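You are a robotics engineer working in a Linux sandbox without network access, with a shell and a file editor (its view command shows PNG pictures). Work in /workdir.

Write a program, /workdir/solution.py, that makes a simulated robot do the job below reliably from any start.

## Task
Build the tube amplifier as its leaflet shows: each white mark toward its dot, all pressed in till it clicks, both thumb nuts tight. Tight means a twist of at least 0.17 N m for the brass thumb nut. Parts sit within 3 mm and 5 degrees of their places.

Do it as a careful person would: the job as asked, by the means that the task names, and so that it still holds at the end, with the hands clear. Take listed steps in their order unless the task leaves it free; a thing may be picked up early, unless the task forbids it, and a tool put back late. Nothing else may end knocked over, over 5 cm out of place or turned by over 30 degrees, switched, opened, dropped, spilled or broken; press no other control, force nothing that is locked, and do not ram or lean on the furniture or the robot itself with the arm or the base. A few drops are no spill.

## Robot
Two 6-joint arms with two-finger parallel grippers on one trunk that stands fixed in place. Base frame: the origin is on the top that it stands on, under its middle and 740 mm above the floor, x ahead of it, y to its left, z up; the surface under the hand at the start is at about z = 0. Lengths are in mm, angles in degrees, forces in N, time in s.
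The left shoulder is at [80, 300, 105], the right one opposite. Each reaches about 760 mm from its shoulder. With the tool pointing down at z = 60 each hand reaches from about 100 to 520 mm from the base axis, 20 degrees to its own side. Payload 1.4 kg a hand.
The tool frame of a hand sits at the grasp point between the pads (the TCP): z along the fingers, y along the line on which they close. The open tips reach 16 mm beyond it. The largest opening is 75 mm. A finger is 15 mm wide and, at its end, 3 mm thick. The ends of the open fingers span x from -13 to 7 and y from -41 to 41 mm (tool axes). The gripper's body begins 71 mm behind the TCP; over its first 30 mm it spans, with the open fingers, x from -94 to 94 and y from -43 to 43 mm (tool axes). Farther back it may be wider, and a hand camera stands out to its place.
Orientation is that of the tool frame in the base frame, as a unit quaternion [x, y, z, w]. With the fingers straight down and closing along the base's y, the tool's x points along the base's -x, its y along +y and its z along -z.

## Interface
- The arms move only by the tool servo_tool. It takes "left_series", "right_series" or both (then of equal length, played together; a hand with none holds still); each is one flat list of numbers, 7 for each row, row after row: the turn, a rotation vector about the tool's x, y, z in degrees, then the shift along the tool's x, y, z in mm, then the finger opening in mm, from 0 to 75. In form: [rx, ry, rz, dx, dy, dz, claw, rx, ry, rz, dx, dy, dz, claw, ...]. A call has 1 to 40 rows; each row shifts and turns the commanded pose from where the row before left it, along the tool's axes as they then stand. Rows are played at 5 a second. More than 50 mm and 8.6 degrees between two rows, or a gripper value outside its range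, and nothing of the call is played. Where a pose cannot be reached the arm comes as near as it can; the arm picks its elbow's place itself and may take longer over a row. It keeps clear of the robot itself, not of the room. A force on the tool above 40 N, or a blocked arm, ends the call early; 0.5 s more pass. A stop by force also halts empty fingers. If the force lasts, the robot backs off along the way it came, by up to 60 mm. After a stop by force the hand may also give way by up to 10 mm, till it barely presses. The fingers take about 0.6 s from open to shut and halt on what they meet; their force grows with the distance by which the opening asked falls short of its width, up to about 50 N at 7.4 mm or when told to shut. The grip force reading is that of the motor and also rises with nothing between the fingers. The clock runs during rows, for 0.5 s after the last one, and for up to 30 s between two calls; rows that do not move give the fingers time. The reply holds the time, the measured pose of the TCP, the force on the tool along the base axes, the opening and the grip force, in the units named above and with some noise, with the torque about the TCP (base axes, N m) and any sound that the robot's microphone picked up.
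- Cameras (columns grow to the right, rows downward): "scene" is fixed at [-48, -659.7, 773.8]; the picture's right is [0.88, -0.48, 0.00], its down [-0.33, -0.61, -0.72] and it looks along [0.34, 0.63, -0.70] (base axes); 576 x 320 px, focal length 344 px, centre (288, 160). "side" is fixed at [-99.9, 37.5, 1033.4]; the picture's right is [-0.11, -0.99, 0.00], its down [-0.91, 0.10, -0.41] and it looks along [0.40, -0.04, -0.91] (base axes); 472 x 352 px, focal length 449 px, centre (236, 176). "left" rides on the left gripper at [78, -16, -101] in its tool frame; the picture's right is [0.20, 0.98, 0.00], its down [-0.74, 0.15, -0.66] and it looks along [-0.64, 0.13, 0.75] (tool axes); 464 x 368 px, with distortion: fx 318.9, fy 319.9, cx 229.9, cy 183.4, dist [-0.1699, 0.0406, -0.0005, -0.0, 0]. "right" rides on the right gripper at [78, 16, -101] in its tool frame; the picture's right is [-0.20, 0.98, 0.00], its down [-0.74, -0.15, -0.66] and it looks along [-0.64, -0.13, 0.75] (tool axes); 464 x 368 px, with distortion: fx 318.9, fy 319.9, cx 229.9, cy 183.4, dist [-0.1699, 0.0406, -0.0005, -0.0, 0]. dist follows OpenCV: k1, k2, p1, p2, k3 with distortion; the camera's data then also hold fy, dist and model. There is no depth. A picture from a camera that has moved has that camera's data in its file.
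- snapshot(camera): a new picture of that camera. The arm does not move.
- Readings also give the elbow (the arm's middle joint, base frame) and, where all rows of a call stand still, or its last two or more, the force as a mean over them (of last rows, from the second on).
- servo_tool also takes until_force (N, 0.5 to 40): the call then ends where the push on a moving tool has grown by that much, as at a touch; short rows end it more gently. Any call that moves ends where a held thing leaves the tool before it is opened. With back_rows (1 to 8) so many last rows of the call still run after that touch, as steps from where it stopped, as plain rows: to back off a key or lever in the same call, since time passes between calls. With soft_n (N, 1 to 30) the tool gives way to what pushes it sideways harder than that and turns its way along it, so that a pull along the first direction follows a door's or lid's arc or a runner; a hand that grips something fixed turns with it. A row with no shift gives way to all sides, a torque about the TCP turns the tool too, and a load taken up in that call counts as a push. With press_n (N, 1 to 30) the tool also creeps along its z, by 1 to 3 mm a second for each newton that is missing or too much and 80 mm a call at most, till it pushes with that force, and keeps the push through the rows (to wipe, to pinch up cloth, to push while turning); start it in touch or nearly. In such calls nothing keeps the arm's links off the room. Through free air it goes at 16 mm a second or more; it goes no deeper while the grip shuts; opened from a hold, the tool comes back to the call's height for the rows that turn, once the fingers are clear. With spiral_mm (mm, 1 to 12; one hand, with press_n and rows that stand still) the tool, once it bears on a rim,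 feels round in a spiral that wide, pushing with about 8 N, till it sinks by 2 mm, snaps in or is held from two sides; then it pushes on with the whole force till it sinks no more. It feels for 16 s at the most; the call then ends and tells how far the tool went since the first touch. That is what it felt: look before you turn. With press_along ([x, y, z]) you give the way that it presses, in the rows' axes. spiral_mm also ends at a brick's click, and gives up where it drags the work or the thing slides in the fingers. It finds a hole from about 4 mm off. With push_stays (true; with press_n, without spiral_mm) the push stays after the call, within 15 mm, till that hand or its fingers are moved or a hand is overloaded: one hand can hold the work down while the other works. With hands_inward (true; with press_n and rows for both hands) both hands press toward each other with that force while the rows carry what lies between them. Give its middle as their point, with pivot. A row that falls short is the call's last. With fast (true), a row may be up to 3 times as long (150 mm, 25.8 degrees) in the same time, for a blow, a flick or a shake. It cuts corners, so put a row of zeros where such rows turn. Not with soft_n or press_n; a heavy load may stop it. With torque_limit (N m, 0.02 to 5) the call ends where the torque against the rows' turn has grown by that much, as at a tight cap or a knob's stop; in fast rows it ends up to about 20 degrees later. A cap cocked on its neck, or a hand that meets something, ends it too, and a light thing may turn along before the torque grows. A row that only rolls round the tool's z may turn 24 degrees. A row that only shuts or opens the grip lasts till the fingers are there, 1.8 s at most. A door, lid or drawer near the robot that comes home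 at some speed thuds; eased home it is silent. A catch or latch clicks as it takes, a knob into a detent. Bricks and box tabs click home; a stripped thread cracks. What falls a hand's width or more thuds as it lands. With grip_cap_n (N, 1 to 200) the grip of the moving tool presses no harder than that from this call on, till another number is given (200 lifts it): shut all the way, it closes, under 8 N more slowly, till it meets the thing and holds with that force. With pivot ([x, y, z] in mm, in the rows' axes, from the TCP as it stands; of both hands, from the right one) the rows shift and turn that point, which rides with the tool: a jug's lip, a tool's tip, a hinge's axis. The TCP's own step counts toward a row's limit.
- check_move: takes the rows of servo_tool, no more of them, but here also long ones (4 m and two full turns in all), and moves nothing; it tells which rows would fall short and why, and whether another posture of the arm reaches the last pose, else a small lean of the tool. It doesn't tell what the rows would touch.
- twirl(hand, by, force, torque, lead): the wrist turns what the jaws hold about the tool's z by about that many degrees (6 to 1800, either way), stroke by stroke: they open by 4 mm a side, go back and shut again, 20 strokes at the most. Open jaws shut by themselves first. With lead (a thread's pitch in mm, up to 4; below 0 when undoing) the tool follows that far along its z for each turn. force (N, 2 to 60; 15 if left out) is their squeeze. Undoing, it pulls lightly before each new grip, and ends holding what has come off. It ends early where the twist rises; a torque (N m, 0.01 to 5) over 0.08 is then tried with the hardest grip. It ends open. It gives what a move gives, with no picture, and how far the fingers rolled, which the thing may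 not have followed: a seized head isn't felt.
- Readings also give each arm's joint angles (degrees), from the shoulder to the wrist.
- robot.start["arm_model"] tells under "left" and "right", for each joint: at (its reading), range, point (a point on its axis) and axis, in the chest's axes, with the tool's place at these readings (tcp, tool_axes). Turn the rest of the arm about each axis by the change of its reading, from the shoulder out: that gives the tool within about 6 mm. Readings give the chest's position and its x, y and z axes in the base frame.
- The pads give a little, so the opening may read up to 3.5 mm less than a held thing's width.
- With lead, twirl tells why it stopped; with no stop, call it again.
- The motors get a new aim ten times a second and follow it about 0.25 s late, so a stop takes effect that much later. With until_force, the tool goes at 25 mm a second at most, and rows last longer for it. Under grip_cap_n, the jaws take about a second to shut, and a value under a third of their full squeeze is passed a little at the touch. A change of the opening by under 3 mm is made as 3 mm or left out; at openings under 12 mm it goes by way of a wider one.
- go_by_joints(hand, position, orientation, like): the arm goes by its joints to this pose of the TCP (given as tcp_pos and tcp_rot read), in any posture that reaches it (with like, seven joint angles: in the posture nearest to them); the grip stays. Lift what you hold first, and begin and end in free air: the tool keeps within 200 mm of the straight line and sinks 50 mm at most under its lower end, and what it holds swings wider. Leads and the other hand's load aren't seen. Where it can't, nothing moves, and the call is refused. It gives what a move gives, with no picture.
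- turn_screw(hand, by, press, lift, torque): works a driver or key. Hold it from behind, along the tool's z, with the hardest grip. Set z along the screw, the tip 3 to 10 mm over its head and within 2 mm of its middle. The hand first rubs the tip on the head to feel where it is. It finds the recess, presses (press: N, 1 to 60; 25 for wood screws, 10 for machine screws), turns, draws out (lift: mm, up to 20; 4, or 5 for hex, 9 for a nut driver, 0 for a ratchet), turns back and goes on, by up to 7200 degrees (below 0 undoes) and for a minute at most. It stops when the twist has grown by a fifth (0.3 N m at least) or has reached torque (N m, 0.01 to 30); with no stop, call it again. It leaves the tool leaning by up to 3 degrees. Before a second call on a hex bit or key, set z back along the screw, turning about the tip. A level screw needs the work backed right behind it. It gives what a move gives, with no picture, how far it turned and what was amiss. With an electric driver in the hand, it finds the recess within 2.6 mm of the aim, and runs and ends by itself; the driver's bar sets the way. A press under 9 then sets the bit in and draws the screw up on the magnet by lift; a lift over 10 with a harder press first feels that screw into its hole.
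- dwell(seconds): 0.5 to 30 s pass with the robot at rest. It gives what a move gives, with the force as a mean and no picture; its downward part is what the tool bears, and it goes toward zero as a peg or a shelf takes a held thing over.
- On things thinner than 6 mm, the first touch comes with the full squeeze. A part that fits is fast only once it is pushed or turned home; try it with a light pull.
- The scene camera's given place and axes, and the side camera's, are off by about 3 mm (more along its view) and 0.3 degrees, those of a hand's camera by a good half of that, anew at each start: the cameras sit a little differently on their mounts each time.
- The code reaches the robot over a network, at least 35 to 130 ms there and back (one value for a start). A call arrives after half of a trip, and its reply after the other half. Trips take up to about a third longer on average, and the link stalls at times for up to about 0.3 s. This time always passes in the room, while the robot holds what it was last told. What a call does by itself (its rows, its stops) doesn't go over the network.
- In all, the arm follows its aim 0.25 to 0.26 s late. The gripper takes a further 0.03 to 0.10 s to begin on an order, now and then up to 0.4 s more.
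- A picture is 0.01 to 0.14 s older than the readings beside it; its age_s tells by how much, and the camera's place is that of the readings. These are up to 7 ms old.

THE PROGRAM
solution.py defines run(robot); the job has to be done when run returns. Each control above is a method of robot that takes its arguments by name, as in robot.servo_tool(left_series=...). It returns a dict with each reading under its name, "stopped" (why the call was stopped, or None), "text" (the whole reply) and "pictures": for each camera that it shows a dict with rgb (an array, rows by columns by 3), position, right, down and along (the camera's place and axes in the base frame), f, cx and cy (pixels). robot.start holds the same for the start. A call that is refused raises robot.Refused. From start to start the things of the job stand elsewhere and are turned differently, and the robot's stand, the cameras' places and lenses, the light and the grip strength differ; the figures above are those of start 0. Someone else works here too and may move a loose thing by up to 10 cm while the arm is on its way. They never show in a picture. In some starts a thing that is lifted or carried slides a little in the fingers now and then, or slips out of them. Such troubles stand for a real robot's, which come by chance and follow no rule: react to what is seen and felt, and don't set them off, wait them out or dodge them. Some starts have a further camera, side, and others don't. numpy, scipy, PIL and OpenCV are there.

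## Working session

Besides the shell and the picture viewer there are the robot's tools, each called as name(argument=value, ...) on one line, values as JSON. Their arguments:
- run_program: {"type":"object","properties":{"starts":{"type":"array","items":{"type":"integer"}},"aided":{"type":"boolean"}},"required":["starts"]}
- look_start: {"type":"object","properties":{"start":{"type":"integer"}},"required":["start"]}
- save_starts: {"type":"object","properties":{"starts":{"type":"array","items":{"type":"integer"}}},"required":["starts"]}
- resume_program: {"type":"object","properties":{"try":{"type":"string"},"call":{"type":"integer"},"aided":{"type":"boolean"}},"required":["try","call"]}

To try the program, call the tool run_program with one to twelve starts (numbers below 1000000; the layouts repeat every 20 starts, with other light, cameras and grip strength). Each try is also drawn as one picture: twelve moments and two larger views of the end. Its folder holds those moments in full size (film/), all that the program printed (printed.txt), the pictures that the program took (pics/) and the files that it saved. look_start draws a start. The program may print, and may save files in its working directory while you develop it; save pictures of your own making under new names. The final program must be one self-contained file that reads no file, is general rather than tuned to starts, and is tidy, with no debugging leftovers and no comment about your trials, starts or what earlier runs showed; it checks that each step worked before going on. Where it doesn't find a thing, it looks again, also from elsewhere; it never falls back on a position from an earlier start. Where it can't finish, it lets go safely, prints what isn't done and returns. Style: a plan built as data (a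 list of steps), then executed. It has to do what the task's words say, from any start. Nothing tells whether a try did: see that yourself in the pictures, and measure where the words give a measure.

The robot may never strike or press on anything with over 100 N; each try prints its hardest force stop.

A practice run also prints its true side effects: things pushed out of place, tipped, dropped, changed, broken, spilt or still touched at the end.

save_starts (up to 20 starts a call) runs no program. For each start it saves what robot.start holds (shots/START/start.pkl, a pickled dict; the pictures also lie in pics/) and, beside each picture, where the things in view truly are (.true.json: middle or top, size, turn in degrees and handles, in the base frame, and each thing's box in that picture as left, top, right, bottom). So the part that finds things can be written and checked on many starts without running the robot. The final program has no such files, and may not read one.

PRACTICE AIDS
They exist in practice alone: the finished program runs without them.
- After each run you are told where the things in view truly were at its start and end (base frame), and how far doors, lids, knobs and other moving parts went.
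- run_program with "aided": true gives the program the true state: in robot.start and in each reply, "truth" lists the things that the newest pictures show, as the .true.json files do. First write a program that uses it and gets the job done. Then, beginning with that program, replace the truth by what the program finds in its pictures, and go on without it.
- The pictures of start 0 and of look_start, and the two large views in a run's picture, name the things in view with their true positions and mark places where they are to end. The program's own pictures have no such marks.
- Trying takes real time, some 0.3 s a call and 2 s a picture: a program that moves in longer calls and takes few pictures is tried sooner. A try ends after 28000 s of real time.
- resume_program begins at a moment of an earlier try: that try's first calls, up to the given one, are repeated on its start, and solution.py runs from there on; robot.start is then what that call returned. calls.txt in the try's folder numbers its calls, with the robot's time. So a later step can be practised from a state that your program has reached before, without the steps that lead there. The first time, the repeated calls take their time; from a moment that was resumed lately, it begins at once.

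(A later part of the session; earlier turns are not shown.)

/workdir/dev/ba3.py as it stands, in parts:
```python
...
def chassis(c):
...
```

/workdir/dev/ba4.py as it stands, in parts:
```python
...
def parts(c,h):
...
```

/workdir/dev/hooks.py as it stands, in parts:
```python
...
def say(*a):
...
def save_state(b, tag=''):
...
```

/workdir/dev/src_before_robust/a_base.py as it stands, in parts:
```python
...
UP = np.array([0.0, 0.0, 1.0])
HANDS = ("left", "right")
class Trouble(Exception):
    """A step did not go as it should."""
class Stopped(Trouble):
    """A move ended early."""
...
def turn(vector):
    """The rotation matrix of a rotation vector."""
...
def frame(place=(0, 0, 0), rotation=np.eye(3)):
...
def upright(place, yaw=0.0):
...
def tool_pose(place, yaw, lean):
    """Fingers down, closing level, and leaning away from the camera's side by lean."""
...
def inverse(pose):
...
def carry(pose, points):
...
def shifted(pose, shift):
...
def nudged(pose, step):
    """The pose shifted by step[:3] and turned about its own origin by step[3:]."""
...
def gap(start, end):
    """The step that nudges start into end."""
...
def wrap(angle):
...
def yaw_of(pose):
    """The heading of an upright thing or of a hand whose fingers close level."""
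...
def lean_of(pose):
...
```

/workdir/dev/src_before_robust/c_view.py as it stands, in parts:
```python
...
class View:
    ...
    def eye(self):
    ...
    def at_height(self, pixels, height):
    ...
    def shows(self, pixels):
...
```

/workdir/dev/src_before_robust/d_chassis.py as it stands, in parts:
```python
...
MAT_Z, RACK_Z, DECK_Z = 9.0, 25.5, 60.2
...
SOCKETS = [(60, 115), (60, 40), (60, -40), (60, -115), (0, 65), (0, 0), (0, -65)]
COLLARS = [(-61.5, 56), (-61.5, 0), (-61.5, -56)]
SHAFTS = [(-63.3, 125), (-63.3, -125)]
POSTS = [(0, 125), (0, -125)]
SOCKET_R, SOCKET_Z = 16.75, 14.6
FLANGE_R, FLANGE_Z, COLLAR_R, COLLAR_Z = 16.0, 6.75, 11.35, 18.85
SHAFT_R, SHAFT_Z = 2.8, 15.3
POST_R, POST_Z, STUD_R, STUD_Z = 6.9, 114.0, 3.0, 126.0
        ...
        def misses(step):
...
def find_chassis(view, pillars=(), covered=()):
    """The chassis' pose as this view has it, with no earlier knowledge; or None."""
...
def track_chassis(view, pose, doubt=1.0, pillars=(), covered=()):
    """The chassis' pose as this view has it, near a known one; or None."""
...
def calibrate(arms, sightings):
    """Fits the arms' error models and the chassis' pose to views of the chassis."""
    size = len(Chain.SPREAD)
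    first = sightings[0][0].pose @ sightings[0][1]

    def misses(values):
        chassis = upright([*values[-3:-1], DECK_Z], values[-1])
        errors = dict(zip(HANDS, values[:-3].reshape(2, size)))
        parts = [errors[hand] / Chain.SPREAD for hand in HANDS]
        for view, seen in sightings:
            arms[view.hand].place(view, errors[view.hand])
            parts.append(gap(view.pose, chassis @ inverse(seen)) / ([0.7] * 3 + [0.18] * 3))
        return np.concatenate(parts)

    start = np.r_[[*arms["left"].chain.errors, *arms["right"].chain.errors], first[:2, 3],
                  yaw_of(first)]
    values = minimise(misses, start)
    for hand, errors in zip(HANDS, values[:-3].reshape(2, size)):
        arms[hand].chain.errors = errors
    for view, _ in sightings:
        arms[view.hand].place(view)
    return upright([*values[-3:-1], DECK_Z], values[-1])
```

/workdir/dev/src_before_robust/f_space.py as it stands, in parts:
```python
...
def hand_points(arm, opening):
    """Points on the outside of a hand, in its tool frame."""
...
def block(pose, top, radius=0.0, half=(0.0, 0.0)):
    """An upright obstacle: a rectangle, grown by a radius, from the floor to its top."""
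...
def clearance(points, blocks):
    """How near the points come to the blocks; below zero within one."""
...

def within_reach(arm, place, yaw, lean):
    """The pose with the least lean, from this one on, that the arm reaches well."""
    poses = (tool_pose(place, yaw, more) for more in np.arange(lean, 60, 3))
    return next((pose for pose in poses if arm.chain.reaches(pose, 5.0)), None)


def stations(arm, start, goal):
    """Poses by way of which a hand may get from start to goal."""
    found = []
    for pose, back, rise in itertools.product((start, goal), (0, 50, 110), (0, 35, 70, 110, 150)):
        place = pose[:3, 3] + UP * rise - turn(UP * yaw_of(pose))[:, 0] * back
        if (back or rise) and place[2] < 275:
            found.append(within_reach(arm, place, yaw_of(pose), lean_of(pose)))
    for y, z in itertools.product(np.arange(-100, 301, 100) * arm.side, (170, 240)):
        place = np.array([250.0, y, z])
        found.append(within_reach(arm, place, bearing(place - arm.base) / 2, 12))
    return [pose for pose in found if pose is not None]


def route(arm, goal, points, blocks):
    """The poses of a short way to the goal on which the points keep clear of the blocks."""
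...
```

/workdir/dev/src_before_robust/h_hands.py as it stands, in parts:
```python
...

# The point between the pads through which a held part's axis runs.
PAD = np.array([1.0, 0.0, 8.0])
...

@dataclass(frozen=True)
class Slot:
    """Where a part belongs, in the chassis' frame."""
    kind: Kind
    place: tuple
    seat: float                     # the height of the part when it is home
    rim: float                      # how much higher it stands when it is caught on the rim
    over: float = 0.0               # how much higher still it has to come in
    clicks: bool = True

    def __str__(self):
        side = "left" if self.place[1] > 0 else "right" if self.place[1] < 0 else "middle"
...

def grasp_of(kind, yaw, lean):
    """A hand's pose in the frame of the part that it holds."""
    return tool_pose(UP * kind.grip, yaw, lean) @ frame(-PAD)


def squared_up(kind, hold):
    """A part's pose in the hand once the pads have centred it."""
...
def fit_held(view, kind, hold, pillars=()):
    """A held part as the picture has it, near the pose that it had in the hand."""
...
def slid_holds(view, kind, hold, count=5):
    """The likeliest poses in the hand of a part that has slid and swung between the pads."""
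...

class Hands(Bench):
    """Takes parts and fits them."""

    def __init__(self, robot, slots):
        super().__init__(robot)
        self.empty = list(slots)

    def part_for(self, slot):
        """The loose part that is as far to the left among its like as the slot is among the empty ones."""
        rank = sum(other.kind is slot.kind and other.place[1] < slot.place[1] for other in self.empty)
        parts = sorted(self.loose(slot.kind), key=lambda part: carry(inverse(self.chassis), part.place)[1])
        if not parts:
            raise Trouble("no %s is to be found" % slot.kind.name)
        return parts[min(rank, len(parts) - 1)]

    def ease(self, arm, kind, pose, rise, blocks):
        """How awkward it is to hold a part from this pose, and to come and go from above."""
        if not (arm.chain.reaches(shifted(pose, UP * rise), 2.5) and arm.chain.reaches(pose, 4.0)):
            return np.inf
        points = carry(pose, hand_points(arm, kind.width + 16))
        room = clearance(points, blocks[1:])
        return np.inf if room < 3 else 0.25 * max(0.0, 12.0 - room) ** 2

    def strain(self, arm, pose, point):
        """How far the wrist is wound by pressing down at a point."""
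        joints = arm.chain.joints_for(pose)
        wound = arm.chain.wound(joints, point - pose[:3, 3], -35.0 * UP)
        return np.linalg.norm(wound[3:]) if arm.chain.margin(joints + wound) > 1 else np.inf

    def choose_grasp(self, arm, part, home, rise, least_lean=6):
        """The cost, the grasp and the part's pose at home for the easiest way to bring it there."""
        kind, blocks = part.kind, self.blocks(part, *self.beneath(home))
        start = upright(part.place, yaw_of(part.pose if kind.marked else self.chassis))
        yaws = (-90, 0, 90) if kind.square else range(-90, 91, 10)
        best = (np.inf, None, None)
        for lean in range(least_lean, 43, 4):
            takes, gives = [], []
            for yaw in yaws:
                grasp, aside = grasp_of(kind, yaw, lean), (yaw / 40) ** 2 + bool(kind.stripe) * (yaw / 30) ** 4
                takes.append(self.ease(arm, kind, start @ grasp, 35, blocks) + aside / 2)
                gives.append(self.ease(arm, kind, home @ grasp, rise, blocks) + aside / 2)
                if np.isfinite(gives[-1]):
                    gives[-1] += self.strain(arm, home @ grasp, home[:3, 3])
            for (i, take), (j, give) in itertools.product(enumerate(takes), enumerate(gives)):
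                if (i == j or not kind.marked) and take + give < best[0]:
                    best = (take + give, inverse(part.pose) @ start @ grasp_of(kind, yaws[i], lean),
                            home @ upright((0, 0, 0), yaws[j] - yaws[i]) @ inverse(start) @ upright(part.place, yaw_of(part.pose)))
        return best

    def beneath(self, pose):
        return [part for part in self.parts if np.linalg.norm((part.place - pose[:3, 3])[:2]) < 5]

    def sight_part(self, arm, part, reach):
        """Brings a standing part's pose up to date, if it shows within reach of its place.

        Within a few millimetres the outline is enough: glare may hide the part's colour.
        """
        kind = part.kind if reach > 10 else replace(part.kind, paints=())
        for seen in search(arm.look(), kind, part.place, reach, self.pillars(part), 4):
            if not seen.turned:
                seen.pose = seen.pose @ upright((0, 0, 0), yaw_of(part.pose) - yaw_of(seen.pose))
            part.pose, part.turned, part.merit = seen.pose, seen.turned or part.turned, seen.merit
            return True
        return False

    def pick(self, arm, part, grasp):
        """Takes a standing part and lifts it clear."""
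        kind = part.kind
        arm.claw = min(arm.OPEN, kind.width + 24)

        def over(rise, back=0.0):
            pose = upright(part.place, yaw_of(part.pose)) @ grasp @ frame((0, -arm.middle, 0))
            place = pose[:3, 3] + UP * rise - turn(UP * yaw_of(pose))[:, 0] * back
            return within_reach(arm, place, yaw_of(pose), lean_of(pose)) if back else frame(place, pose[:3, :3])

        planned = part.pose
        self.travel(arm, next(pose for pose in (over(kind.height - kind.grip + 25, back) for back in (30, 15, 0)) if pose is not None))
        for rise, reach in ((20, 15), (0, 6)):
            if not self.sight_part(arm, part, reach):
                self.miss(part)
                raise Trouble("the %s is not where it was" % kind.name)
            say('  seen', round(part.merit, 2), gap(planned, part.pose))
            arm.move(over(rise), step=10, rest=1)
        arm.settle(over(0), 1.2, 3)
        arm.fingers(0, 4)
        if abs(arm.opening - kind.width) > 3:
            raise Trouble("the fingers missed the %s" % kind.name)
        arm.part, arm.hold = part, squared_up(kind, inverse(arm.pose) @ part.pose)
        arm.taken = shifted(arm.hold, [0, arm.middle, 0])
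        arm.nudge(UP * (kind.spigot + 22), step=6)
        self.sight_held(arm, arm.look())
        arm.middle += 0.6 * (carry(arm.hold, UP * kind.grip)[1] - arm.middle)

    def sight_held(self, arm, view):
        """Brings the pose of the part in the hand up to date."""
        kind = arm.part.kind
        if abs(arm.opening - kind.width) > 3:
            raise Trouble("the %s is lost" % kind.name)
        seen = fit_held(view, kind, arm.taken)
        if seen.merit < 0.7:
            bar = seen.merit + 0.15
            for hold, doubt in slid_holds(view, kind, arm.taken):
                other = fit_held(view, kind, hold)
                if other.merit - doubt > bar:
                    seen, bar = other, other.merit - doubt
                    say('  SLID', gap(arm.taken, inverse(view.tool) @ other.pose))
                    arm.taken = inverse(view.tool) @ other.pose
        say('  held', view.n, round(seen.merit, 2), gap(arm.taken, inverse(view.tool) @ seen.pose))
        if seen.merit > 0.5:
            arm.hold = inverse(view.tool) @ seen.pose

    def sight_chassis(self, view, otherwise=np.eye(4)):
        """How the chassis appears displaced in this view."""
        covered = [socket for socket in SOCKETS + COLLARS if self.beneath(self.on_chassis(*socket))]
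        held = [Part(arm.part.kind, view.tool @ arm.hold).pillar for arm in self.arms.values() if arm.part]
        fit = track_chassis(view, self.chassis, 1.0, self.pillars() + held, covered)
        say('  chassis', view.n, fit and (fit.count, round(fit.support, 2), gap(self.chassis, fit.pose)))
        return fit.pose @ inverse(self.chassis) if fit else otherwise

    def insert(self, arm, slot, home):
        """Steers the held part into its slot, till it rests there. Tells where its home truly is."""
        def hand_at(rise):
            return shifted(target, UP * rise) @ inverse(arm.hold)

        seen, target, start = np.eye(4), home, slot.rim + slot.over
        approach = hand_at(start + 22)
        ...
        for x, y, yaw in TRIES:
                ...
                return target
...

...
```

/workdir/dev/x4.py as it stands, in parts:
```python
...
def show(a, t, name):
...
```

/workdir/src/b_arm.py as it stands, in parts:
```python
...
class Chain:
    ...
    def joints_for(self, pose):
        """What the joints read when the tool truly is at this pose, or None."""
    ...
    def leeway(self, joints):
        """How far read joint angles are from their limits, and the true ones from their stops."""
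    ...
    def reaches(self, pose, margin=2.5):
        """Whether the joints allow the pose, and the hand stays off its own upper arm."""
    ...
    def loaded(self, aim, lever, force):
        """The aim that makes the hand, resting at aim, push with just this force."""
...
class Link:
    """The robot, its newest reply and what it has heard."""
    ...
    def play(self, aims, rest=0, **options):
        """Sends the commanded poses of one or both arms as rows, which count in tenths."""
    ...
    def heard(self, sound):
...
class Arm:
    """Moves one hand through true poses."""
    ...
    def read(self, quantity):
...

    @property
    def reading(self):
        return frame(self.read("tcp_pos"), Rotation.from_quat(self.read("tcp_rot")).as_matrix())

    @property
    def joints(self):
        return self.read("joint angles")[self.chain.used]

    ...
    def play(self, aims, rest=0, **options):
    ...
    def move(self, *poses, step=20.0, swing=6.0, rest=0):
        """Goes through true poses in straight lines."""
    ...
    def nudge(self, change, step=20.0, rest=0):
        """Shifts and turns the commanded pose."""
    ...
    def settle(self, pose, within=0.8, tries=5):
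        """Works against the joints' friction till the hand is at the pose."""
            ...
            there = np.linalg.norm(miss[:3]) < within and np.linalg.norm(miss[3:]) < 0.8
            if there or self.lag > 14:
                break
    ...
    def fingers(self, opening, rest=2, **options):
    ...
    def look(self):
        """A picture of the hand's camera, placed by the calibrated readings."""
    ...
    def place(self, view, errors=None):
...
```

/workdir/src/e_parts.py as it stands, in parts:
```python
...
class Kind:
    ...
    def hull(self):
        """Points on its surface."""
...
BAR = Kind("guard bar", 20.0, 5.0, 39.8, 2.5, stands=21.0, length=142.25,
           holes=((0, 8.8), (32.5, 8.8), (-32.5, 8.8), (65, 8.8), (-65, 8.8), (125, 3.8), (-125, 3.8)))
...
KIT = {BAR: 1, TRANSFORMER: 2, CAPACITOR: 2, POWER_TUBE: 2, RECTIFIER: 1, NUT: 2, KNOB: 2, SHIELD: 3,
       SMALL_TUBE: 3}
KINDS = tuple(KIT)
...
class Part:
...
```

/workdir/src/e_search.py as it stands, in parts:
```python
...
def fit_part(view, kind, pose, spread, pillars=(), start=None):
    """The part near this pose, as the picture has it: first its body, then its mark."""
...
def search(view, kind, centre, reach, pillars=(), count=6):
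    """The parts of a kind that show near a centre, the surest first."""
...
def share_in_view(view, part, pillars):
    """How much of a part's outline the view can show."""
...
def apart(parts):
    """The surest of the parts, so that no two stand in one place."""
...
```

```bash
cd /workdir && ./p <<'E'
sub('src/b_arm.py','self.lag > 14','self.lag > 18')
f='src/f_space.py'
sub(f,'''def within_reach(arm, place, yaw, lean):
    """The pose with the least lean, from this one on, that the arm reaches well."""
    poses = (tool_pose(place, yaw, more) for more in np.arange(lean, 60, 3))
    return next((pose for pose in poses if arm.chain.reaches(pose, 5.0)), None)
''','''def within_reach(arm, places, yaw, lean):
    """At the first of the places that the arm reaches well, the pose that leans least; or None."""
    poses = (tool_pose(place, yaw, more) for place in places for more in np.arange(lean, 60, 3))
    return next((pose for pose in poses if arm.chain.reaches(pose, 5.0)), None)
''')
sub(f,'within_reach(arm, place, yaw_of(pose), lean_of(pose))','within_reach(arm, [place], yaw_of(pose), lean_of(pose))')
sub(f,'within_reach(arm, place, bearing','within_reach(arm, [place], bearing')
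E
cat > src/g_bench.py <<'E'
# ---------------------------------------------------------------- what is on the bench

# Places in the chassis' frame (y to the arm's own side), yaws and leans of calibrating looks.
CALIBRATING_LOOKS = [((-95, 20, 110), 0, 10), ((-55, 10, 105), -50, 14), ((-30, 20, 110), 20, 20),
                     ((-115, 100, 90), -30, 4), ((-125, 200, 130), -45, 10),
                     ((-60, 245, 110), -65, 18)]
# Places in the chassis' frame at which the arms look for parts.
SURVEY_SPOTS = [(-30, 340), (-50, 260), (-140, 220), (-150, 40)]
# The heights on which a part that has been moved may stand.
LEVELS = (0.0, MAT_Z, RACK_Z)


class Bench:
    """The arms, and what is known of the chassis and the parts."""

    def __init__(self, robot):
        self.link = Link(robot)
        self.arms = {hand: Arm(self.link, hand) for hand in HANDS}
        self.chassis, self.parts = None, []
        # The parts as they were first seen in their racks, and those that have since gone astray.
        self.racked, self.missed = [], []

    def on_chassis(self, x, y, z=0.0):
        return self.chassis @ upright((x, y, z))

    def from_chassis(self, place):
        return carry(inverse(self.chassis), place)

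    def standing(self, *ignored):
        held = [arm.part for arm in self.arms.values()]
        return [part for part in self.parts if part not in ignored and part not in held]

    def loose(self, kind):
        return [part for part in self.parts if part.kind is kind and not part.fitted]

    def beneath(self, pose):
        return [part for part in self.standing()
                if np.linalg.norm((part.place - pose[:3, 3])[:2]) < 6]

    def lacking(self, kind):
        return KIT[kind] - sum(part.kind is kind for part in self.parts)

    def things(self, *ignored):
        """The chassis, the stand behind it and the parts, as obstacles."""
        spot = self.on_chassis
        blocks = [block(spot(-2, 0), DECK_Z + 4, half=(97, 173)),
                  block(spot(400, 0), 500, half=(210, 2000))]
        for places, radius, top in ((SOCKETS, SOCKET_R, SOCKET_Z), (COLLARS, COLLAR_R, COLLAR_Z),
                                    (SHAFTS, SHAFT_R, SHAFT_Z), (POSTS, POST_R, POST_Z),
                                    (POSTS, STUD_R, STUD_Z)):
            blocks += [block(spot(*place), DECK_Z + top, radius) for place in places]
        return blocks + [block(part.pose, part.top, part.kind.radius, (0, part.kind.length))
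                         for part in self.standing(*ignored)]

    def racks(self):
        holes = self.from_chassis(np.reshape([part.place for part in self.racked], (-1, 3)))
        sides = [holes[holes[:, 1] * side > 0, :2] for side in (-1, 1)]
        return [block(self.on_chassis(*(side.min(0) + side.max(0)) / 2), RACK_Z,
                      half=np.ptp(side, axis=0) / 2 + 31) for side in sides if len(side)]

    def blocks(self, *ignored):
        """All that a hand has to keep clear of on its way, also the parts not found yet."""
        floor = max([MAT_Z] + [kind.stands + kind.height + 5 for kind in filter(self.lacking, KINDS)])
        return self.things(*ignored) + self.racks() + [block(np.eye(4), floor, half=(2000, 2000))]

    def pillars(self, *ignored):
        """All that may hide something."""
        solids = [((0, y), 92, 0, DECK_Z - 2) for y in (-78, -26, 26, 78)]
        solids += [((x, y), 30, 0, DECK_Z - 2) for x in (-64, 60) for y in (-140, 140)]
        solids += [(post, POST_R - 1, DECK_Z, DECK_Z + POST_Z) for post in POSTS]
        return ([(*self.on_chassis(*place)[:2, 3], *size) for place, *size in solids]
                + [part.pillar for part in self.standing(*ignored)])

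    def travel(self, arm, goal, *ignored):
        """Takes a hand, with what it holds, to a pose by a free way."""
        if goal is None:
            raise Trouble("a place is out of the %s arm's reach" % arm.name)
        points = hand_points(arm, round(max(arm.opening, arm.claw)))
        if arm.part:
            points = np.vstack([points, carry(arm.hold, arm.part.kind.hull())])
        arm.move(*route(arm, goal, points, self.blocks(*ignored)), rest=1)
        if arm.lag > 15:
            say('NOTE astray', arm.name, gap(arm.reading, arm.aim), arm.read('contact_force'))
            if np.linalg.norm(arm.read("contact_force")) > 14:
                raise Stopped("something is in the %s hand's way" % arm.name)
            arm.aim = arm.reading
            arm.move(goal, rest=1)

    def draw_back(self, arm, rise):
        """Lifts a hand, leaning it more where it has to, or by less where it can't."""
        pose = arm.pose
        places = [pose[:3, 3] + UP * rise * share for share in (1.0, 0.7, 0.4)]
        up = within_reach(arm, places, yaw_of(pose), lean_of(pose))
        arm.move(shifted(pose, UP * 10) if up is None else up, step=8, rest=1)

    def park(self, arm):
        if np.linalg.norm(arm.pose[:3, 3] - arm.rest) > 30:
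            self.travel(arm, within_reach(arm, [arm.rest], 0, 12))

    def give_room(self, arm):
        for other in self.arms.values():
            if other is not arm:
                self.park(other)

    def arm_at(self, place):
        return self.arms["left" if self.from_chassis(place)[1] > 0 else "right"]

    def outlook(self, arm, point, heading, distance):
        """A free pose from which the camera sees a point, from about this heading and distance."""
        blocks, points, choices = self.blocks(), hand_points(arm, arm.OPEN), []
        for aside, lean, further, lower in itertools.product(
                range(-90, 91, 15), range(0, 33, 8), (-30, 0, 30, 60, 100), (-8, 0, 7)):
            sight = turn([0, lower - 25, 0]) @ [0, 0.08 * arm.side, 1] * (distance + further)
            pose = tool_pose((0, 0, 0), heading + aside, lean)
            pose = shifted(pose, point - carry(pose, arm.lens[:3, 3] + sight))
            cost = abs(aside) + abs(further) / 2 + lean / 2 + 3 * abs(lower)
            choices.append((cost, len(choices), pose))
        return next((pose for _, _, pose in sorted(choices) if arm.chain.reaches(pose, 4.0)
                     and clearance(carry(pose, points), blocks) > 18), None)

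    def looks(self, arm, points, aside=0.0):
        """Views of those points that an arm can find a place to look at."""
        self.give_room(arm)
        for point in points:
            pose = self.outlook(arm, point, yaw_of(self.chassis) + aside, 250)
            if pose is not None:
                arm.claw = arm.OPEN
                self.travel(arm, pose)
                yield arm.look()

    def first_sight(self, arm):
        """Looks round from high up till the chassis shows."""
        for y, yaw in ((50, -10), (150, -25), (-40, 0), (220, 0), (100, 15)):
            pose = within_reach(arm, [(245, arm.side * y, 220)], arm.side * yaw, 12)
            if pose is not None:
                arm.move(pose, rest=1)
                view = arm.look()
                fit = find_chassis(view)
                if fit:
                    return view, inverse(view.pose) @ fit.pose
        raise Trouble("the chassis is not to be seen")

    def calibrate(self):
        """Finds the chassis, and learns from it how each arm's readings err."""
        for arm in self.arms.values():
            risen = np.r_[arm.pose[:2, 3] - (25, 0), max(175.0, arm.pose[2, 3])]
            way = within_reach(arm, [risen], 0, 8), within_reach(arm, [arm.rest], 0, 12)
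            arm.move(*(pose for pose in way if pose is not None))
        sightings = []
        for arm in self.arms.values():
            sightings.append(self.first_sight(arm))
            for (x, y, z), yaw, lean in CALIBRATING_LOOKS:
                self.chassis, _ = calibrate(self.arms, sightings)
                pose = within_reach(arm, [self.on_chassis(x, arm.side * y, z)[:3, 3]],
                                    yaw_of(self.chassis) + arm.side * yaw, lean)
                if pose is None:
                    continue
                self.travel(arm, pose)
                view = arm.look()
                fit = find_chassis(view) or track_chassis(view, self.chassis, 3.0)
                if fit:
                    sightings.append((view, inverse(view.pose) @ fit.pose))
            self.park(arm)
        self.chassis, agreeing = calibrate(self.arms, sightings)
        say(self.chassis[:3, 3], yaw_of(self.chassis), agreeing, *[a.chain.errors for a in self.arms.values()])
        if min(map(agreeing.count, HANDS)) < 4:
            raise Trouble("the views of the chassis do not agree")

    def follow_chassis(self):
        """Looks for the chassis anew, and takes it and all that is fitted to be where it shows."""
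        for arm in self.arms.values():
            for view in self.looks(arm, [self.on_chassis(-30, 20 * arm.side)[:3, 3]]):
                fit = track_chassis(view, self.chassis, 2.0, self.pillars()) or find_chassis(view)
                if fit:
                    moved = upright([*fit.pose[:2, 3], DECK_Z], yaw_of(fit.pose))
                    say('NOTE chassis', gap(self.chassis, moved))
                    for part in self.parts:
                        if part.fitted:
                            part.pose = moved @ inverse(self.chassis) @ part.pose
                    self.chassis = moved
                    return

    def is_free(self, part):
        """Whether a part could stand here, given all else that is known."""
        return clearance(part.place[None] + UP * 12, self.things(part)) > 0.6 * part.kind.radius

    def take_stock(self, views, kind, levels, near=None):
        """Adds the parts of a kind that are lacking, as far as these views show them."""
        found, reach = [], 240 if near is None else 130
        for level in levels:
            seen = []
            for view in views:
                centre = view.at_height(view.centre * [1, 0.65], level) if near is None else near
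                seen += filter(self.is_free,
                               search(view, kind, np.r_[centre[:2], level], reach, self.pillars()))
            for part in apart(seen):
                merit = sum(other.merit - 0.45 for other in seen if
                            np.linalg.norm(other.place - part.place) < (7 if len(levels) == 1 else 4))
                found.append(replace(part, merit=merit - 0.1 * (level != kind.stands)))
        self.parts += [part for part in apart(found) if part.merit > 0.2][:self.lacking(kind)]

    def survey(self, asides=(0, -35, 30)):
        """Looks over the mat, from one side after the other, while any part is lacking."""
        for aside in asides:
            if not any(map(self.lacking, KINDS)):
                break
            views = []
            for arm in self.arms.values():
                spots = [self.on_chassis(x, arm.side * y, -30)[:3, 3] for x, y in SURVEY_SPOTS]
                views += self.looks(arm, spots, arm.side * aside)
            for kind in filter(self.lacking, KINDS):
                self.take_stock(views, kind, {kind.stands, *LEVELS} if aside else [kind.stands])
            say('NOTE survey', aside, [kind.name for kind in filter(self.lacking, KINDS)])
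        self.racked = self.racked or [replace(part) for part in self.parts if part.kind.racked]

    def miss(self, part):
        """Notes that a part is not where it was."""
        self.parts.remove(part)
        self.missed.append(part)

    def gather(self):
        """Looks for the parts that have gone astray: round where they were, then everywhere."""
        while self.missed:
            part, views = self.missed[-1], []
            for shift, aside in (((0, 0), 25), ((-50, 0), -25), ((30, 60), 0), ((30, -60), 0)):
                if self.lacking(part.kind):
                    point = np.r_[part.place[:2] + shift, RACK_Z]
                    views += self.looks(self.arm_at(part.place), [point], aside)
                    if len(views) > 1:
                        self.take_stock(views, part.kind, {part.kind.stands, *LEVELS}, part.place)
            say('NOTE gathered', part.kind.name, part.place, self.lacking(part.kind), self.parts[-1].place)
            self.missed.pop()
            if not self.missed:
                self.survey()


E
./p <<'E'
f='src/d_chassis.py'
sub(f,'''    """Fits the arms' error models and the chassis' pose to views of the chassis."""''','''    """Fits the arms' error models to views of the chassis.

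    Gives the chassis' pose, and the hands of the views that agree with it.
    """''')
sub(f,'''    for view, _ in sightings:
        arms[view.hand].place(view)
    return upright([*values[-3:-1], DECK_Z], values[-1])''','''    worst = np.abs(misses(values)[2 * size:]).reshape(-1, 6).max(1)
    return (upright([*values[-3:-1], DECK_Z], values[-1]),
            [view.hand for (view, _), miss in zip(sightings, worst) if miss < 5])''')
f='src/e_parts.py'
sub(f,'''    @property
    def pillar(self):
        return (*self.place[:2], self.kind.radius, self.place[2], self.place[2] + self.kind.height)''','''    @property
    def top(self):
        return self.place[2] + self.kind.height

    @property
    def pillar(self):
        return (*self.place[:2], self.kind.radius, self.place[2], self.top)''')
E
grep -h "pulled\|wound\|  stop\|  nut " runs/032_start0/out.txt | cut -c1-200 | head -30; grep -h -B1 -A12 "shield left\|left shield" runs/032_start0/out.txt | cut -c1-170 | head -5; grep -h "  home" runs/032_start*/out.txt | awk '{print $4}' | sort -n | head -20 | tr '\n' ' '
```

```text
[830]   pulled 7.577904766505725 [-2.  -1.  -2.5]
[848]   pulled 9.43688359856992 [-1.1 -1.  -2.4]
[866]   pulled 6.43735269358487 [-0.7 -0.7 -1.9]
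[883]   pulled 6.744833992941466 [-1.9 -1.1 -1.5]
[901]   pulled 0.07128171046886678 [-1.1 -1.8 -6.2]
[905]   nut 0 [0.8 1.9 5.4] []
[921]   nut 3 [0.8 1.7 4.6] []
[937]   nut 6 [0.9 2.  3.5] []
[953]   nut 9 [1.  1.9 2.6] []
[969]   nut 12 [0.5 1.5 1.9] []
[985]   nut 15 [0.4 2.6 0.9] []
[1002]   nut 18 [ 1.1  2.3 -0.2] []
[1005]   stop 18 105.74505112309663
[1008]   nut 19 [ 1.3  2.3 -0.5] []
[1021]   wound 0.37 [ 0. 13. 13. -2. -1. -4.  2. 16. 26. 25. 26. 34. 41.]
[1067]   pulled 5.736014110063564 [-4.9  3.  -5.6]
[1084]   pulled 8.020120181588254 [-4.1  1.1 -4. ]
[1102]   pulled 8.58855487828265 [ 0.3 -0.7  0.3]
[1118]   pulled 6.414281329318953 [-1.8  0.2 -1. ]
[1136]   pulled 0.669444286186291 [-2.1 -0.4 -4.7]
[1140]   nut 0 [2.3 1.3 4.8] []
[1156]   nut 3 [2.2 0.9 4. ] []
[1172]   nut 6 [1.4 0.8 3.2] []
[1187]   nut 9 [1.9 1.1 2.4] []
[1203]   nut 12 [1.5 0.9 1.4] []
[1219]   nut 15 [2.  0.8 0.5] []
[1235]   nut 18 [ 1.6  0.8 -0.3] []
[1238]   stop 18 87.43407992030076
[1241]   nut 19 [ 2.2  1.2 -0.9] []
[1255]   wound 0.37 [ 0.  1.  3. -1. -6.  6. 14. 20. 23. 26. 33. 36. 35. 41.]
[490] == state 10
[490] left shield left 6.8 yaw 10 20 lean 22
[492]   seen 0.79 [0.2 0.6 0.9 0.1 0.  0. ]
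[494]   seen 0.81 [0.4 0.4 0.7 0.1 0.1 0. ]
[500]   held 500 0.86 [ 0.4 -0.   0.2 -0.2  0.2  0.1]
0.5 0.5 0.59 0.59 0.64 0.64 0.67 0.69 0.71 0.71 0.71 0.73 0.74 0.74 0.74 0.74 0.75 0.76 0.78 0.78 
```

```bash
cd /workdir && grep -h -A3 "RESULT.*shield" runs/032_start*/out.txt | grep "home\|chassis" | cut -c1-120 | paste - - | cut -c1-200; grep -h "press 10" runs/032_start*/out.txt | sed 's/\[ */[/g' | awk '{print $6}' | sort -n | awk '{a[int($1+100.5)-100]++} END {for (k=-5;k<20;k++) printf "%d:%d ", k, a[k]}'
```

```text
[542]   chassis 542 (87, 0.89, array([-0.3,  0.2, -0.4,  0.1,  0. , -0.1]))	[542]   home 542 0.95 False [-0.2 -0.1  0.3 -0.1  0.2  0. ]
[610]   chassis 610 (124, 0.84, array([-0.9, -1.1,  0. , -0. ,  0. , -0.2]))	[610]   home 610 0.92 False [-0.5 -0.3 -0.3  0.1  0.  -0. ]
[678]   chassis 678 (80, 0.89, array([-0.7,  1.1, -0. , -0.1, -0. ,  0.2]))	[678]   home 678 0.97 False [-0.2  0.2  0.3 -0.1 -0.4 -0. ]
[512]   chassis 512 (84, 0.88, array([ 1.1,  0.5,  0.2, -0.1,  0. ,  0.1]))	[512]   home 512 0.95 False [-0.1 -0.   0.1 -0.1  0.2 -0. ]
[568]   chassis 568 (133, 0.88, array([ 0.2, -0.5,  0.3, -0.1,  0.1, -0.1]))	[568]   home 568 0.9 False [-0.2  0.1 -0.3  0.   0.1 -0. ]
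[616]   chassis 616 (79, 0.82, array([ 0.2,  0. , -0.2, -0.1,  0.1, -0.1]))	[616]   home 616 0.97 False [-0.1 -0.1  0.3 -0.1 -0.3  0. ]
[532]   chassis 532 (88, 0.9, array([ 0.2,  0.5,  0.3, -0.1, -0.1, -0. ]))	[532]   home 532 0.95 False [ 0.  -0.1  0.1 -0.2  0.2 -0. ]
[585]   chassis 585 (122, 0.85, array([ 0.9,  0.2,  0.2, -0.1, -0. ,  0. ]))	[585]   home 585 0.9 False [ 0.4 -0.3 -0.1  0.   0.1 -0. ]
[649]   chassis 649 (80, 0.89, array([ 0.7, -0.4,  0. , -0.1,  0.1, -0.1]))	[649]   home 649 0.96 False [ 0.3 -0.  -0.2 -0.1 -0.1  0. ]
[500]   chassis 500 (85, 0.9, array([ 0.7,  0.3, -0.2, -0. , -0. , -0.1]))	[500]   home 500 0.95 False [ 0.1 -0.   1.3 -0.1  0.3 -0. ]
[550]   chassis 550 (128, 0.85, array([ 0.1, -0.3,  0.1,  0. ,  0. , -0.1]))	[550]   home 550 0.89 False [-0.   0.5 -0.3  0.   0.1  0. ]
[612]   chassis 612 (77, 0.86, array([-0.2, -0.2, -0.3, -0.1, -0. , -0. ]))	[612]   home 612 0.92 False [ 0.2 -0.1  0.   0.  -0.2  0. ]
[596]   chassis 596 (80, 0.82, array([-0.6,  0.2, -0.3,  0.1,  0.1, -0.1]))	[596]   home 596 0.88 False [-0.1  0.1  1.4 -0.1  0.1  0. ]
[646]   chassis 646 (122, 0.81, array([-0.6, -0.6,  0.2, -0.1,  0.1, -0.1]))	[646]   home 646 0.9 False [ 0.3 -0.3  0.   0.2 -0.  -0. ]
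[696]   chassis 696 (78, 0.84, array([ 0. ,  0.2, -0.2, -0.1, -0. , -0.1]))	[696]   home 696 0.96 False [-0.1  0.2  0.  -0.1 -0.2  0. ]
[498]   chassis 498 (84, 0.87, array([-0.3, -0.1, -0.4,  0.1, -0. , -0.1]))	[498]   home 498 0.95 False [ 0.2 -0.1  1.4 -0.2  0.3  0. ]
[567]   chassis 567 (115, 0.8, array([-0.9, -0.8,  0.5, -0.1,  0. , -0.2]))	[567]   home 567 0.9 False [ 0.2 -0.4 -0.1  0.1  0.1 -0. ]
[620]   chassis 620 (75, 0.82, array([ 0. , -0.3, -0. , -0.1,  0.1, -0.1]))	[620]   home 620 0.96 False [ 0.2  0.1 -0.2 -0.   0.   0. ]
[520]   chassis 520 (87, 0.9, array([-0.5, -0.1, -0.3,  0.1,  0. , -0.2]))	[520]   home 520 0.9 False [-0.2  0.   1.4 -0.2  0.2  0. ]
[569]   chassis 569 (125, 0.82, array([-0. , -0.5,  0.4, -0.1,  0.1, -0.1]))	[569]   home 569 0.88 False [ 0.2  0.3 -0.2 -0.   0.   0. ]
[622]   chassis 622 (73, 0.77, array([ 0.6, -0.2, -0.3, -0. ,  0. , -0. ]))	[622]   home 622 0.82 False [ 0.1  0.3  0.5 -0.3 -0.6  0. ]
[523]   chassis 523 (82, 0.89, array([-0.3, -0.5, -0.3, -0. , -0. , -0.1]))	[523]   home 523 0.89 False [-0.2 -0.2  1.5 -0.   0.3 -0. ]
[572]   chassis 572 (118, 0.84, array([-0.8, -1.1, -0. , -0.1,  0.1, -0.2]))	[572]   home 572 0.89 False [ 0.1  0.5  0.1  0.1 -0.1  0. ]
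[621]   chassis 621 (82, 0.88, array([-0.1,  0.3, -0.2, -0.1,  0. ,  0. ]))	[621]   home 621 0.93 False [ 0.3 -0.2 -0.  -0.  -0.2  0. ]
-5:0 -4:0 -3:1 -2:4 -1:26 0:46 1:24 2:2 3:1 4:4 5:8 6:3 7:1 8:0 9:0 10:2 11:4 12:3 13:4 14:1 15:0 16:0 17:1 18:1 19:0 
```

```bash
cd /workdir && ./p <<'E'
f='src/h_hands.py'
cut(f,'# The point between the pads','@dataclass(frozen=True)','''# The point between the pads through which a held part's axis runs, and the finger tips' low edge.
PAD, TIP = np.array([1.0, 0.0, 8.0]), np.array([7.0, 0.0, 16.0])
# Shifts (toward the rear, to the left) and turns with which a part that does not go in is tried.
TRIES = [(0, 0, 0), (0, 0, 0), (1.5, 0, 0), (-1.5, 0, 0), (0, 1.3, 2), (0, -1.3, -2), (3, 0, 2),
         (-3, 0, -2), (1.8, 1.5, -3), (-1.8, -1.5, 3), (1.8, -1.5, 0), (-1.8, 1.5, 0)]
# The forces in N with which a part is pressed till it clicks.
FORCES = (14, 18, 22, 26, 30, 34, 38)
# Places on the mat, in the chassis' frame, where a part may be set down for a new grasp.
STAGES = [(-150, 0), (-150, 45), (-150, -45),
          *((x, y) for x in (-90, -150) for y in (230, -230, 300, -300))]


''')
cut(f,'class Hands(Bench):',None,'''class Hands(Bench):
    """Takes parts and sets them down."""

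    def __init__(self, robot):
        super().__init__(robot)
        # The poses at which a hand has had trouble.
        self.shunned = []

    def awkwardness(self, arm, pose, opening, rise, blocks):
        """How awkward it is for a hand to be at this pose, and to come and go from above."""
        if (self.from_chassis(pose[:3, 3])[1] * arm.side < -90 or not arm.chain.reaches(pose, 4.0)
                or not arm.chain.reaches(shifted(pose, UP * rise))):
            return np.inf
        room = clearance(carry(pose, hand_points(arm, opening)), blocks)
        shun = sum(np.exp(-np.sum((gap(pose, other) / np.repeat([50, 15], 3)) ** 2))
                   for other in self.shunned)
        return np.inf if room < 3 else 0.25 * max(0.0, 12.0 - room) ** 2 + 4 * shun

    def strain(self, arm, pose, point):
        """How far the wrist is wound by pressing down at a point."""
        joints = arm.chain.joints_for(pose)
        wound = arm.chain.wound(joints, point - pose[:3, 3], -35.0 * UP)
        return np.linalg.norm(wound[3:]) if arm.chain.leeway(joints + wound) > 1 else np.inf

    def choose_grasp(self, arm, part, home, rise, least_lean=6):
        """The easiest way for an arm to bring a part to a pose, coming in from rise above it."""
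        kind, blocks = part.kind, self.things(part, *self.beneath(home)) + self.racks()
        spin = 0.0 if kind.marked else yaw_of(self.chassis) - yaw_of(part.pose)
        start, best = upright(part.place, yaw_of(part.pose) + spin), Way(np.inf)
        yaws = np.array((-90, 0, 90) if kind.square else range(-90, 91, 10))
        asides = ((yaws / 40) ** 2 + bool(kind.stripe) * (yaws / 30) ** 4) / 2
        for lean in range(least_lean, 46, 4):
            takes, gives = asides.copy(), asides.copy()
            for i, yaw in enumerate(yaws):
                grasp = grasp_of(kind, yaw, lean)
                takes[i] += self.awkwardness(arm, start @ grasp, kind.width + 16, 35, blocks)
                gives[i] += self.awkwardness(arm, home @ grasp, kind.width + 16, rise, blocks)
                if np.isfinite(gives[i]):
                    gives[i] += self.strain(arm, home @ grasp, home[:3, 3])
            for (i, take), (j, give) in itertools.product(enumerate(takes), enumerate(gives)):
                if (i == j or not kind.marked) and take + give < best.cost:
                    best = Way(take + give, arm, part, grasp_of(kind, yaws[i] + spin, lean),
                               home @ upright((0, 0, 0), yaws[j] - yaws[i] - spin))
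        return best

    def best_way(self, part, *goal):
        ways = (self.choose_grasp(arm, part, *goal) for arm in self.arms.values())
        return min(ways, key=lambda way: way.cost)

    def stages(self, part):
        """The free poses at which a part can be set down."""
        if part.kind.racked:
            places = [other.place for other in self.racked if other.kind is part.kind]
        else:
            places = [self.on_chassis(x, y, MAT_Z - DECK_Z)[:3, 3] for x, y in STAGES]
        others = self.things(part)
        places = [place for place in places
                  if clearance(place[None] + UP * 5, others) > part.kind.radius + 8]
        askew = wrap(yaw_of(part.pose) - yaw_of(self.chassis))
        return [upright(place, yaw_of(self.chassis) + share * askew)
                for share in ((0, 0.5) if part.kind.marked else (0,)) for place in places]

    def restage(self, part, *goal):
        """Moves a part to a place from which a hand can bring it to its goal."""
        for stage in self.stages(part):
            way, pose = self.best_way(part, stage, 30), part.pose
            if way.arm:
                part.pose = way.goal
                onward, part.pose = self.best_way(part, *goal), pose
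                if onward.arm:
                    self.pick(way)
                    self.set_down(way.arm, way.goal)
                    return
        raise Trouble("there is no way to hold the %s" % part.kind.name)

    def fetch(self, slot, rise, least_lean=6):
        """Takes a part for a slot, by way of another place if no grasp gets it there at once."""
        if self.lacking(slot.kind):
            raise Trouble("a %s is not to be found" % slot.kind.name)
        goal = self.on_chassis(*slot.place, slot.seat), rise, least_lean
        parts = sorted(self.loose(slot.kind), key=lambda part: abs(
            self.from_chassis(part.place)[1] - 8 * slot.place[1]))
        way = next((way for way in (self.best_way(part, *goal) for part in parts) if way.arm), None)
        if way is None:
            self.restage(parts[0], *goal)
            way = self.best_way(parts[0], *goal)
        self.pick(way)
        return way

    def sight_part(self, view, part, reach):
        """Brings a standing part's pose up to date, if it shows within reach of its place."""
        pillars = self.pillars(part)
        found = (search(view, part.kind, part.place, reach, pillars, 4)
                 or search(view, part.kind.plain, part.place, min(6, reach), pillars, 4))
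        for seen in found[:1]:
            spin = 0.0 if seen.turned else yaw_of(part.pose) - yaw_of(seen.pose)
            part.pose = upright(seen.place, yaw_of(seen.pose) + spin)
            part.turned |= seen.turned
            say('  seen', view.n, round(seen.merit, 2))
        return bool(found)

    def check_neighbours(self, view, part):
        """Makes sure that the loose parts that show round this one are where they were."""
        for other in self.standing(part):
            pillars = self.pillars(other)
            if (not other.fitted and other.kind is not BAR
                    and np.linalg.norm(other.place - part.place) < 130
                    and share_in_view(view, other, pillars) >= 0.8
                    and not search(view, other.kind.plain, other.place, 6, pillars, 4)):
                self.miss(other)
                raise Trouble("a %s is not where it was" % other.kind.name)

    def pick(self, way):
        """Takes a standing part and lifts it clear."""
        arm, part = way.arm, way.part
        if arm is None:
            raise Trouble("there is no way to hold a part")
        kind, planned = part.kind, part.pose
        lowest = min(LEVELS, key=lambda level: abs(level - planned[2, 3])) - 2.0

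        def over(rise):
            pose = shifted(part.pose, UP * (rise + max(0.0, lowest - part.place[2])))
            return pose @ way.grasp @ frame((0, -arm.middle, 0))

        say(kind.name, arm.name, round(way.cost, 1), 'yaw', round(yaw_of(part.pose @ way.grasp)), round(yaw_of(way.goal @ way.grasp)), 'lean', round(lean_of(way.grasp)), part.place)
        self.give_room(arm)
        arm.claw, high = min(arm.OPEN, kind.width + 24), over(kind.height - kind.grip + 25)
        places = [high[:3, 3] - turn(UP * yaw_of(high))[:, 0] * back for back in (30, 15, 0)]
        self.travel(arm, within_reach(arm, places, yaw_of(high), lean_of(high)))
        for rise, reach in ((20, 15), (0, 6)):
            view = arm.look()
            if not self.sight_part(view, part, reach):
                self.miss(part)
                raise Trouble("the %s is not where it was" % kind.name)
            if rise:
                self.check_neighbours(view, part)
            if abs(gap(planned, part.pose)[5]) > 15 or kind.marked and not (part.turned or rise):
                raise Trouble("the %s's mark is not where it was taken to be" % kind.name)
            arm.move(over(rise), step=10, rest=1)
        arm.settle(over(0), 1.2, 3)
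        say('  at', gap(planned, part.pose), gap(over(0), arm.pose))
        if np.linalg.norm(gap(arm.pose, over(0))[:3]) > 5:
            raise Trouble("the hand does not get to the %s" % kind.name)
        arm.fingers(0, 4)
        if abs(arm.opening - kind.width) > 3:
            raise Trouble("the fingers missed the %s" % kind.name)
        arm.part, arm.hold = part, squared_up(kind, inverse(arm.pose) @ part.pose)
        arm.taken = shifted(arm.hold, [0, arm.middle, 0])
        arm.nudge(UP * (kind.spigot + 22), step=6)
        self.sight_held(arm, arm.look())
        arm.middle += 0.6 * (carry(arm.hold, UP * kind.grip)[1] - arm.middle)
        save_state(self, 'picked')

    def sight_held(self, arm, view):
        """Brings the pose of the part in the hand up to date."""
        kind = arm.part.kind
        if abs(arm.opening - kind.width) > 3:
            raise Trouble("the %s is lost" % kind.name)
        seen = fit_held(view, kind, arm.taken)
        if seen.merit < 0.7:
            needed = seen.merit + 0.15
            for hold, doubt in slid_holds(view, kind, arm.taken):
                other = fit_held(view, kind, hold)
                if other.merit - doubt > needed:
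                    seen, needed = other, other.merit - doubt
                    say('  SLID', gap(arm.taken, inverse(view.tool) @ other.pose))
                    arm.taken = inverse(view.tool) @ other.pose
        say('  held', view.n, round(seen.merit, 2), gap(arm.taken, inverse(view.tool) @ seen.pose))
        if seen.merit > 0.5:
            arm.hold = inverse(view.tool) @ seen.pose

    def lower(self, arm, home, weight=1.0):
        """Lets the held part down in small steps, keeping it over its home, till it bears.

        The hand's aim is then left by weight below where the hand is.
        """
        asked = rise = gap(home, arm.pose @ arm.hold)[2]
        while rise - asked < 4.0 and asked > -1.0:
            miss = gap(arm.pose, shifted(home, UP * rise) @ inverse(arm.hold))
            arm.nudge(0.6 * miss - [0, 0, 2.5, 0, 0, 0], step=2.0)
            asked, rise = asked - 2.5, gap(home, arm.pose @ arm.hold)[2]
            say('  down', round(asked, 1), gap(home, arm.pose @ arm.hold), arm.read('contact_force'))
        arm.nudge(UP * max(0.0, rise - asked - weight))
        return rise

    def let_go(self, arm, pose):
        """Leaves the held part at a pose and draws back."""
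        part = arm.part
        arm.fingers(part.kind.width + 14, 3)
        part.pose, arm.part, arm.hold = pose, None, None
        self.draw_back(arm, part.kind.height - part.kind.grip + 20)

    def set_down(self, arm, pose):
        """Stands the held part on a free place, or in a hole of its rack."""
        def hand_at(rise):
            return shifted(pose, UP * rise) @ inverse(arm.hold)

        kind = arm.part.kind
        depth = RACK_Z - pose[2, 3] + kind.spigot if kind.racked else 0.0
        self.travel(arm, hand_at(depth + 20))
        self.sight_held(arm, arm.look())
        for x, y, _ in TRIES[1:]:
            arm.move(shifted(hand_at(depth + 6), (x, y, 0)), step=6)
            arm.settle(shifted(hand_at(depth + 6), (x, y, 0)), 1.2, 3)
            if self.lower(arm, shifted(pose, (x, y, -5))) < 10:
                self.let_go(arm, pose)
                return
        raise Trouble("the %s can't be set down" % kind.name)


class Fitter(Hands):
    """Fits the parts that are plugged or pushed on."""

    def part_in(self, slot):
        return next((part for part in self.beneath(self.on_chassis(*slot.place))
                     if part.kind is slot.kind and part.fitted), None)

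    def sight_chassis(self, view):
        """How the chassis appears displaced in this view; None where it does not show."""
        covered = [socket for socket in SOCKETS + COLLARS if self.beneath(self.on_chassis(*socket))]
        arm = self.arms[view.hand]
        held = [Part(arm.part.kind, view.tool @ arm.hold).pillar] if arm.part else []
        fit = track_chassis(view, self.chassis, 1.0, self.pillars() + held, covered)
        say('  chassis', view.n, fit and (fit.count, round(fit.support, 2), gap(self.chassis, fit.pose)))
        return fit and fit.pose @ inverse(self.chassis)

    def insert(self, arm, slot, home):
        """Steers the held part into its slot, till it rests there. Tells where its home truly is."""
        def hand_at(rise):
            return shifted(target, UP * rise) @ inverse(arm.hold)

        seen, target, start = None, home, slot.rim + slot.over
        approach = hand_at(start + 22)
        self.travel(arm, approach if arm.chain.reaches(approach) else hand_at(start + 10))
        others = self.things(*self.beneath(home))
        for x, y, yaw in TRIES:
            for rise, within in ((start + 7, 2.5), (start + 4, 1.0)):
                view = arm.look()
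                self.sight_held(arm, view)
                now = self.sight_chassis(view)
                seen = seen if now is None else now
                target = nudged(home if seen is None else seen @ home, np.array([x, y, 0, 0, 0, yaw]))
                points = carry(hand_at(0), hand_points(arm, slot.kind.width))
                if not arm.chain.reaches(hand_at(0), 0.5) or clearance(points, others) < -1:
                    raise Trouble("the %s does not sit right in the fingers" % slot.kind.name)
                arm.settle(hand_at(rise), within)
            if seen is None:
                self.doubted = True
                raise Trouble("the chassis is not where it was")
            self.lower(arm, target)
            if self.press(arm, target, (6, 10)) < 8 or self.link.heard("snap"):
                return target
            start = slot.rim
            arm.move(hand_at(start + 6), step=5)
        raise Trouble("the %s does not go in" % slot)

    def press(self, arm, home, forces):
        """Presses straight down, ever harder till a click. Tells how far above home the part is."""
        rest, lever = arm.aim, home[:3, 3] - arm.pose[:3, 3]
        last, rise = 0, gap(home, arm.pose @ arm.hold)[2]

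        def push(pushes, pause=0):
            arm.play([arm.chain.loaded(rest, lever, -UP * newtons) for newtons in pushes], pause)

        for force in forces:
            if self.link.heard("snap") or rise < -9:
                break
            try:
                push(np.arange(last + 2, force + 1, 2), 1)
            except Stopped as stop:
                say('  STOP', stop)
                return gap(home, arm.pose @ arm.hold)[2]
            sunk = rise - gap(home, arm.pose @ arm.hold)[2]
            rest, last, rise = shifted(rest, -UP * sunk), force, rise - sunk
            say('  press', force, gap(home, arm.pose @ arm.hold), arm.read('contact_force'), self.link.sounds)
        rest = shifted(rest, UP * 0.08 * last)
        push(np.linspace(last, 0, 5)[1:])
        return rise

    def sight_seat(self, arm, part):
        """How far above its home a fitted part shows; None where it does not."""
        view = arm.look()
        seen = self.sight_chassis(view)
        home = part.pose if seen is None else seen @ part.pose
        fits = (fit_part(view, part.kind, shifted(home, UP * rise), [1, 1, 2, 1, 1, 3],
                         self.pillars(part)) for rise in (0, 4, 8, 12))
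        best = max(fits, key=lambda fit: fit.merit)
        say('  home', view.n, round(best.merit, 2), gap(home, best.pose))
        return gap(home, best.pose)[2] if best.merit > 0.5 else None

    def push_home(self, arm, part, forces):
        """Presses on a fitted part's top with the finger tips, for where it slides in their grip."""
        top, opening = carry(part.pose, UP * part.kind.height), round(0.4 * part.kind.width)
        others, choices = self.things(part, *self.beneath(part.pose)), []
        for yaw, lean in itertools.product(range(-60, 61, 15), range(6, 46, 6)):
            pose = tool_pose(top, yaw_of(self.chassis) + yaw, lean) @ frame(-TIP - (0, arm.middle, 0))
            cost = self.awkwardness(arm, pose, opening, 30, others) + (yaw / 40) ** 2
            if np.isfinite(cost):
                choices.append((cost + self.strain(arm, pose, top), len(choices), pose))
        if not choices:
            raise Trouble("no hand gets on top of the %s" % part.kind.name)
        pose = min(choices)[2]
        self.travel(arm, shifted(pose, UP * 30))
        seen = self.sight_chassis(arm.look())
        home, arm.hold = part.pose if seen is None else seen @ part.pose, inverse(pose) @ part.pose
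        arm.fingers(opening)
        arm.settle(shifted(home, UP * 18) @ inverse(arm.hold))
        self.lower(arm, home)
        self.press(arm, home, forces)
        arm.hold = None
        self.draw_back(arm, 25)
        arm.fingers(part.kind.width + 14)

    def fit(self, slot):
        """Brings a part into its slot, and sees to it that it is all the way home."""
        forces = FORCES if slot.clicks else FORCES[:3]
        if not self.part_in(slot):
            way = self.fetch(slot, slot.rim + slot.over + 12)
            self.link.sounds.clear()
            self.press(way.arm, self.insert(way.arm, slot, way.goal), forces)
            say('RESULT', slot, self.link.sounds)
            way.part.fitted = True
            self.let_go(way.arm, way.goal)
        part = self.part_in(slot)
        arm = min(self.arms.values(), key=lambda arm: np.linalg.norm(arm.pose[:3, 3] - part.place))
        for pushes in range(3):
            if self.link.heard("snap"):
                return
            rise = self.sight_seat(arm, part)
            if rise is not None and rise < 2.2 and (pushes == 2 or not slot.clicks):
                return
            if pushes < 2:
                say('NOTE push home', slot, rise)
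                self.push_home(arm, part, (6, 10, *forces))
        raise Trouble("the %s is not home" % slot)


''')
sub(f,'''def grasp_of(kind''','''@dataclass
class Way:
    """How a part is to be carried: the hand's pose in the part's frame, and where the part ends."""
    cost: float
    arm: Arm = None
    part: Part = None
    grasp: np.ndarray = None
    goal: np.ndarray = None


def grasp_of(kind''')
sub('src/g_bench.py','''        self.racked, self.missed = [], []
''','''        self.racked, self.missed = [], []
        self.doubted = False
''')
E
```

```text
(no output)
```

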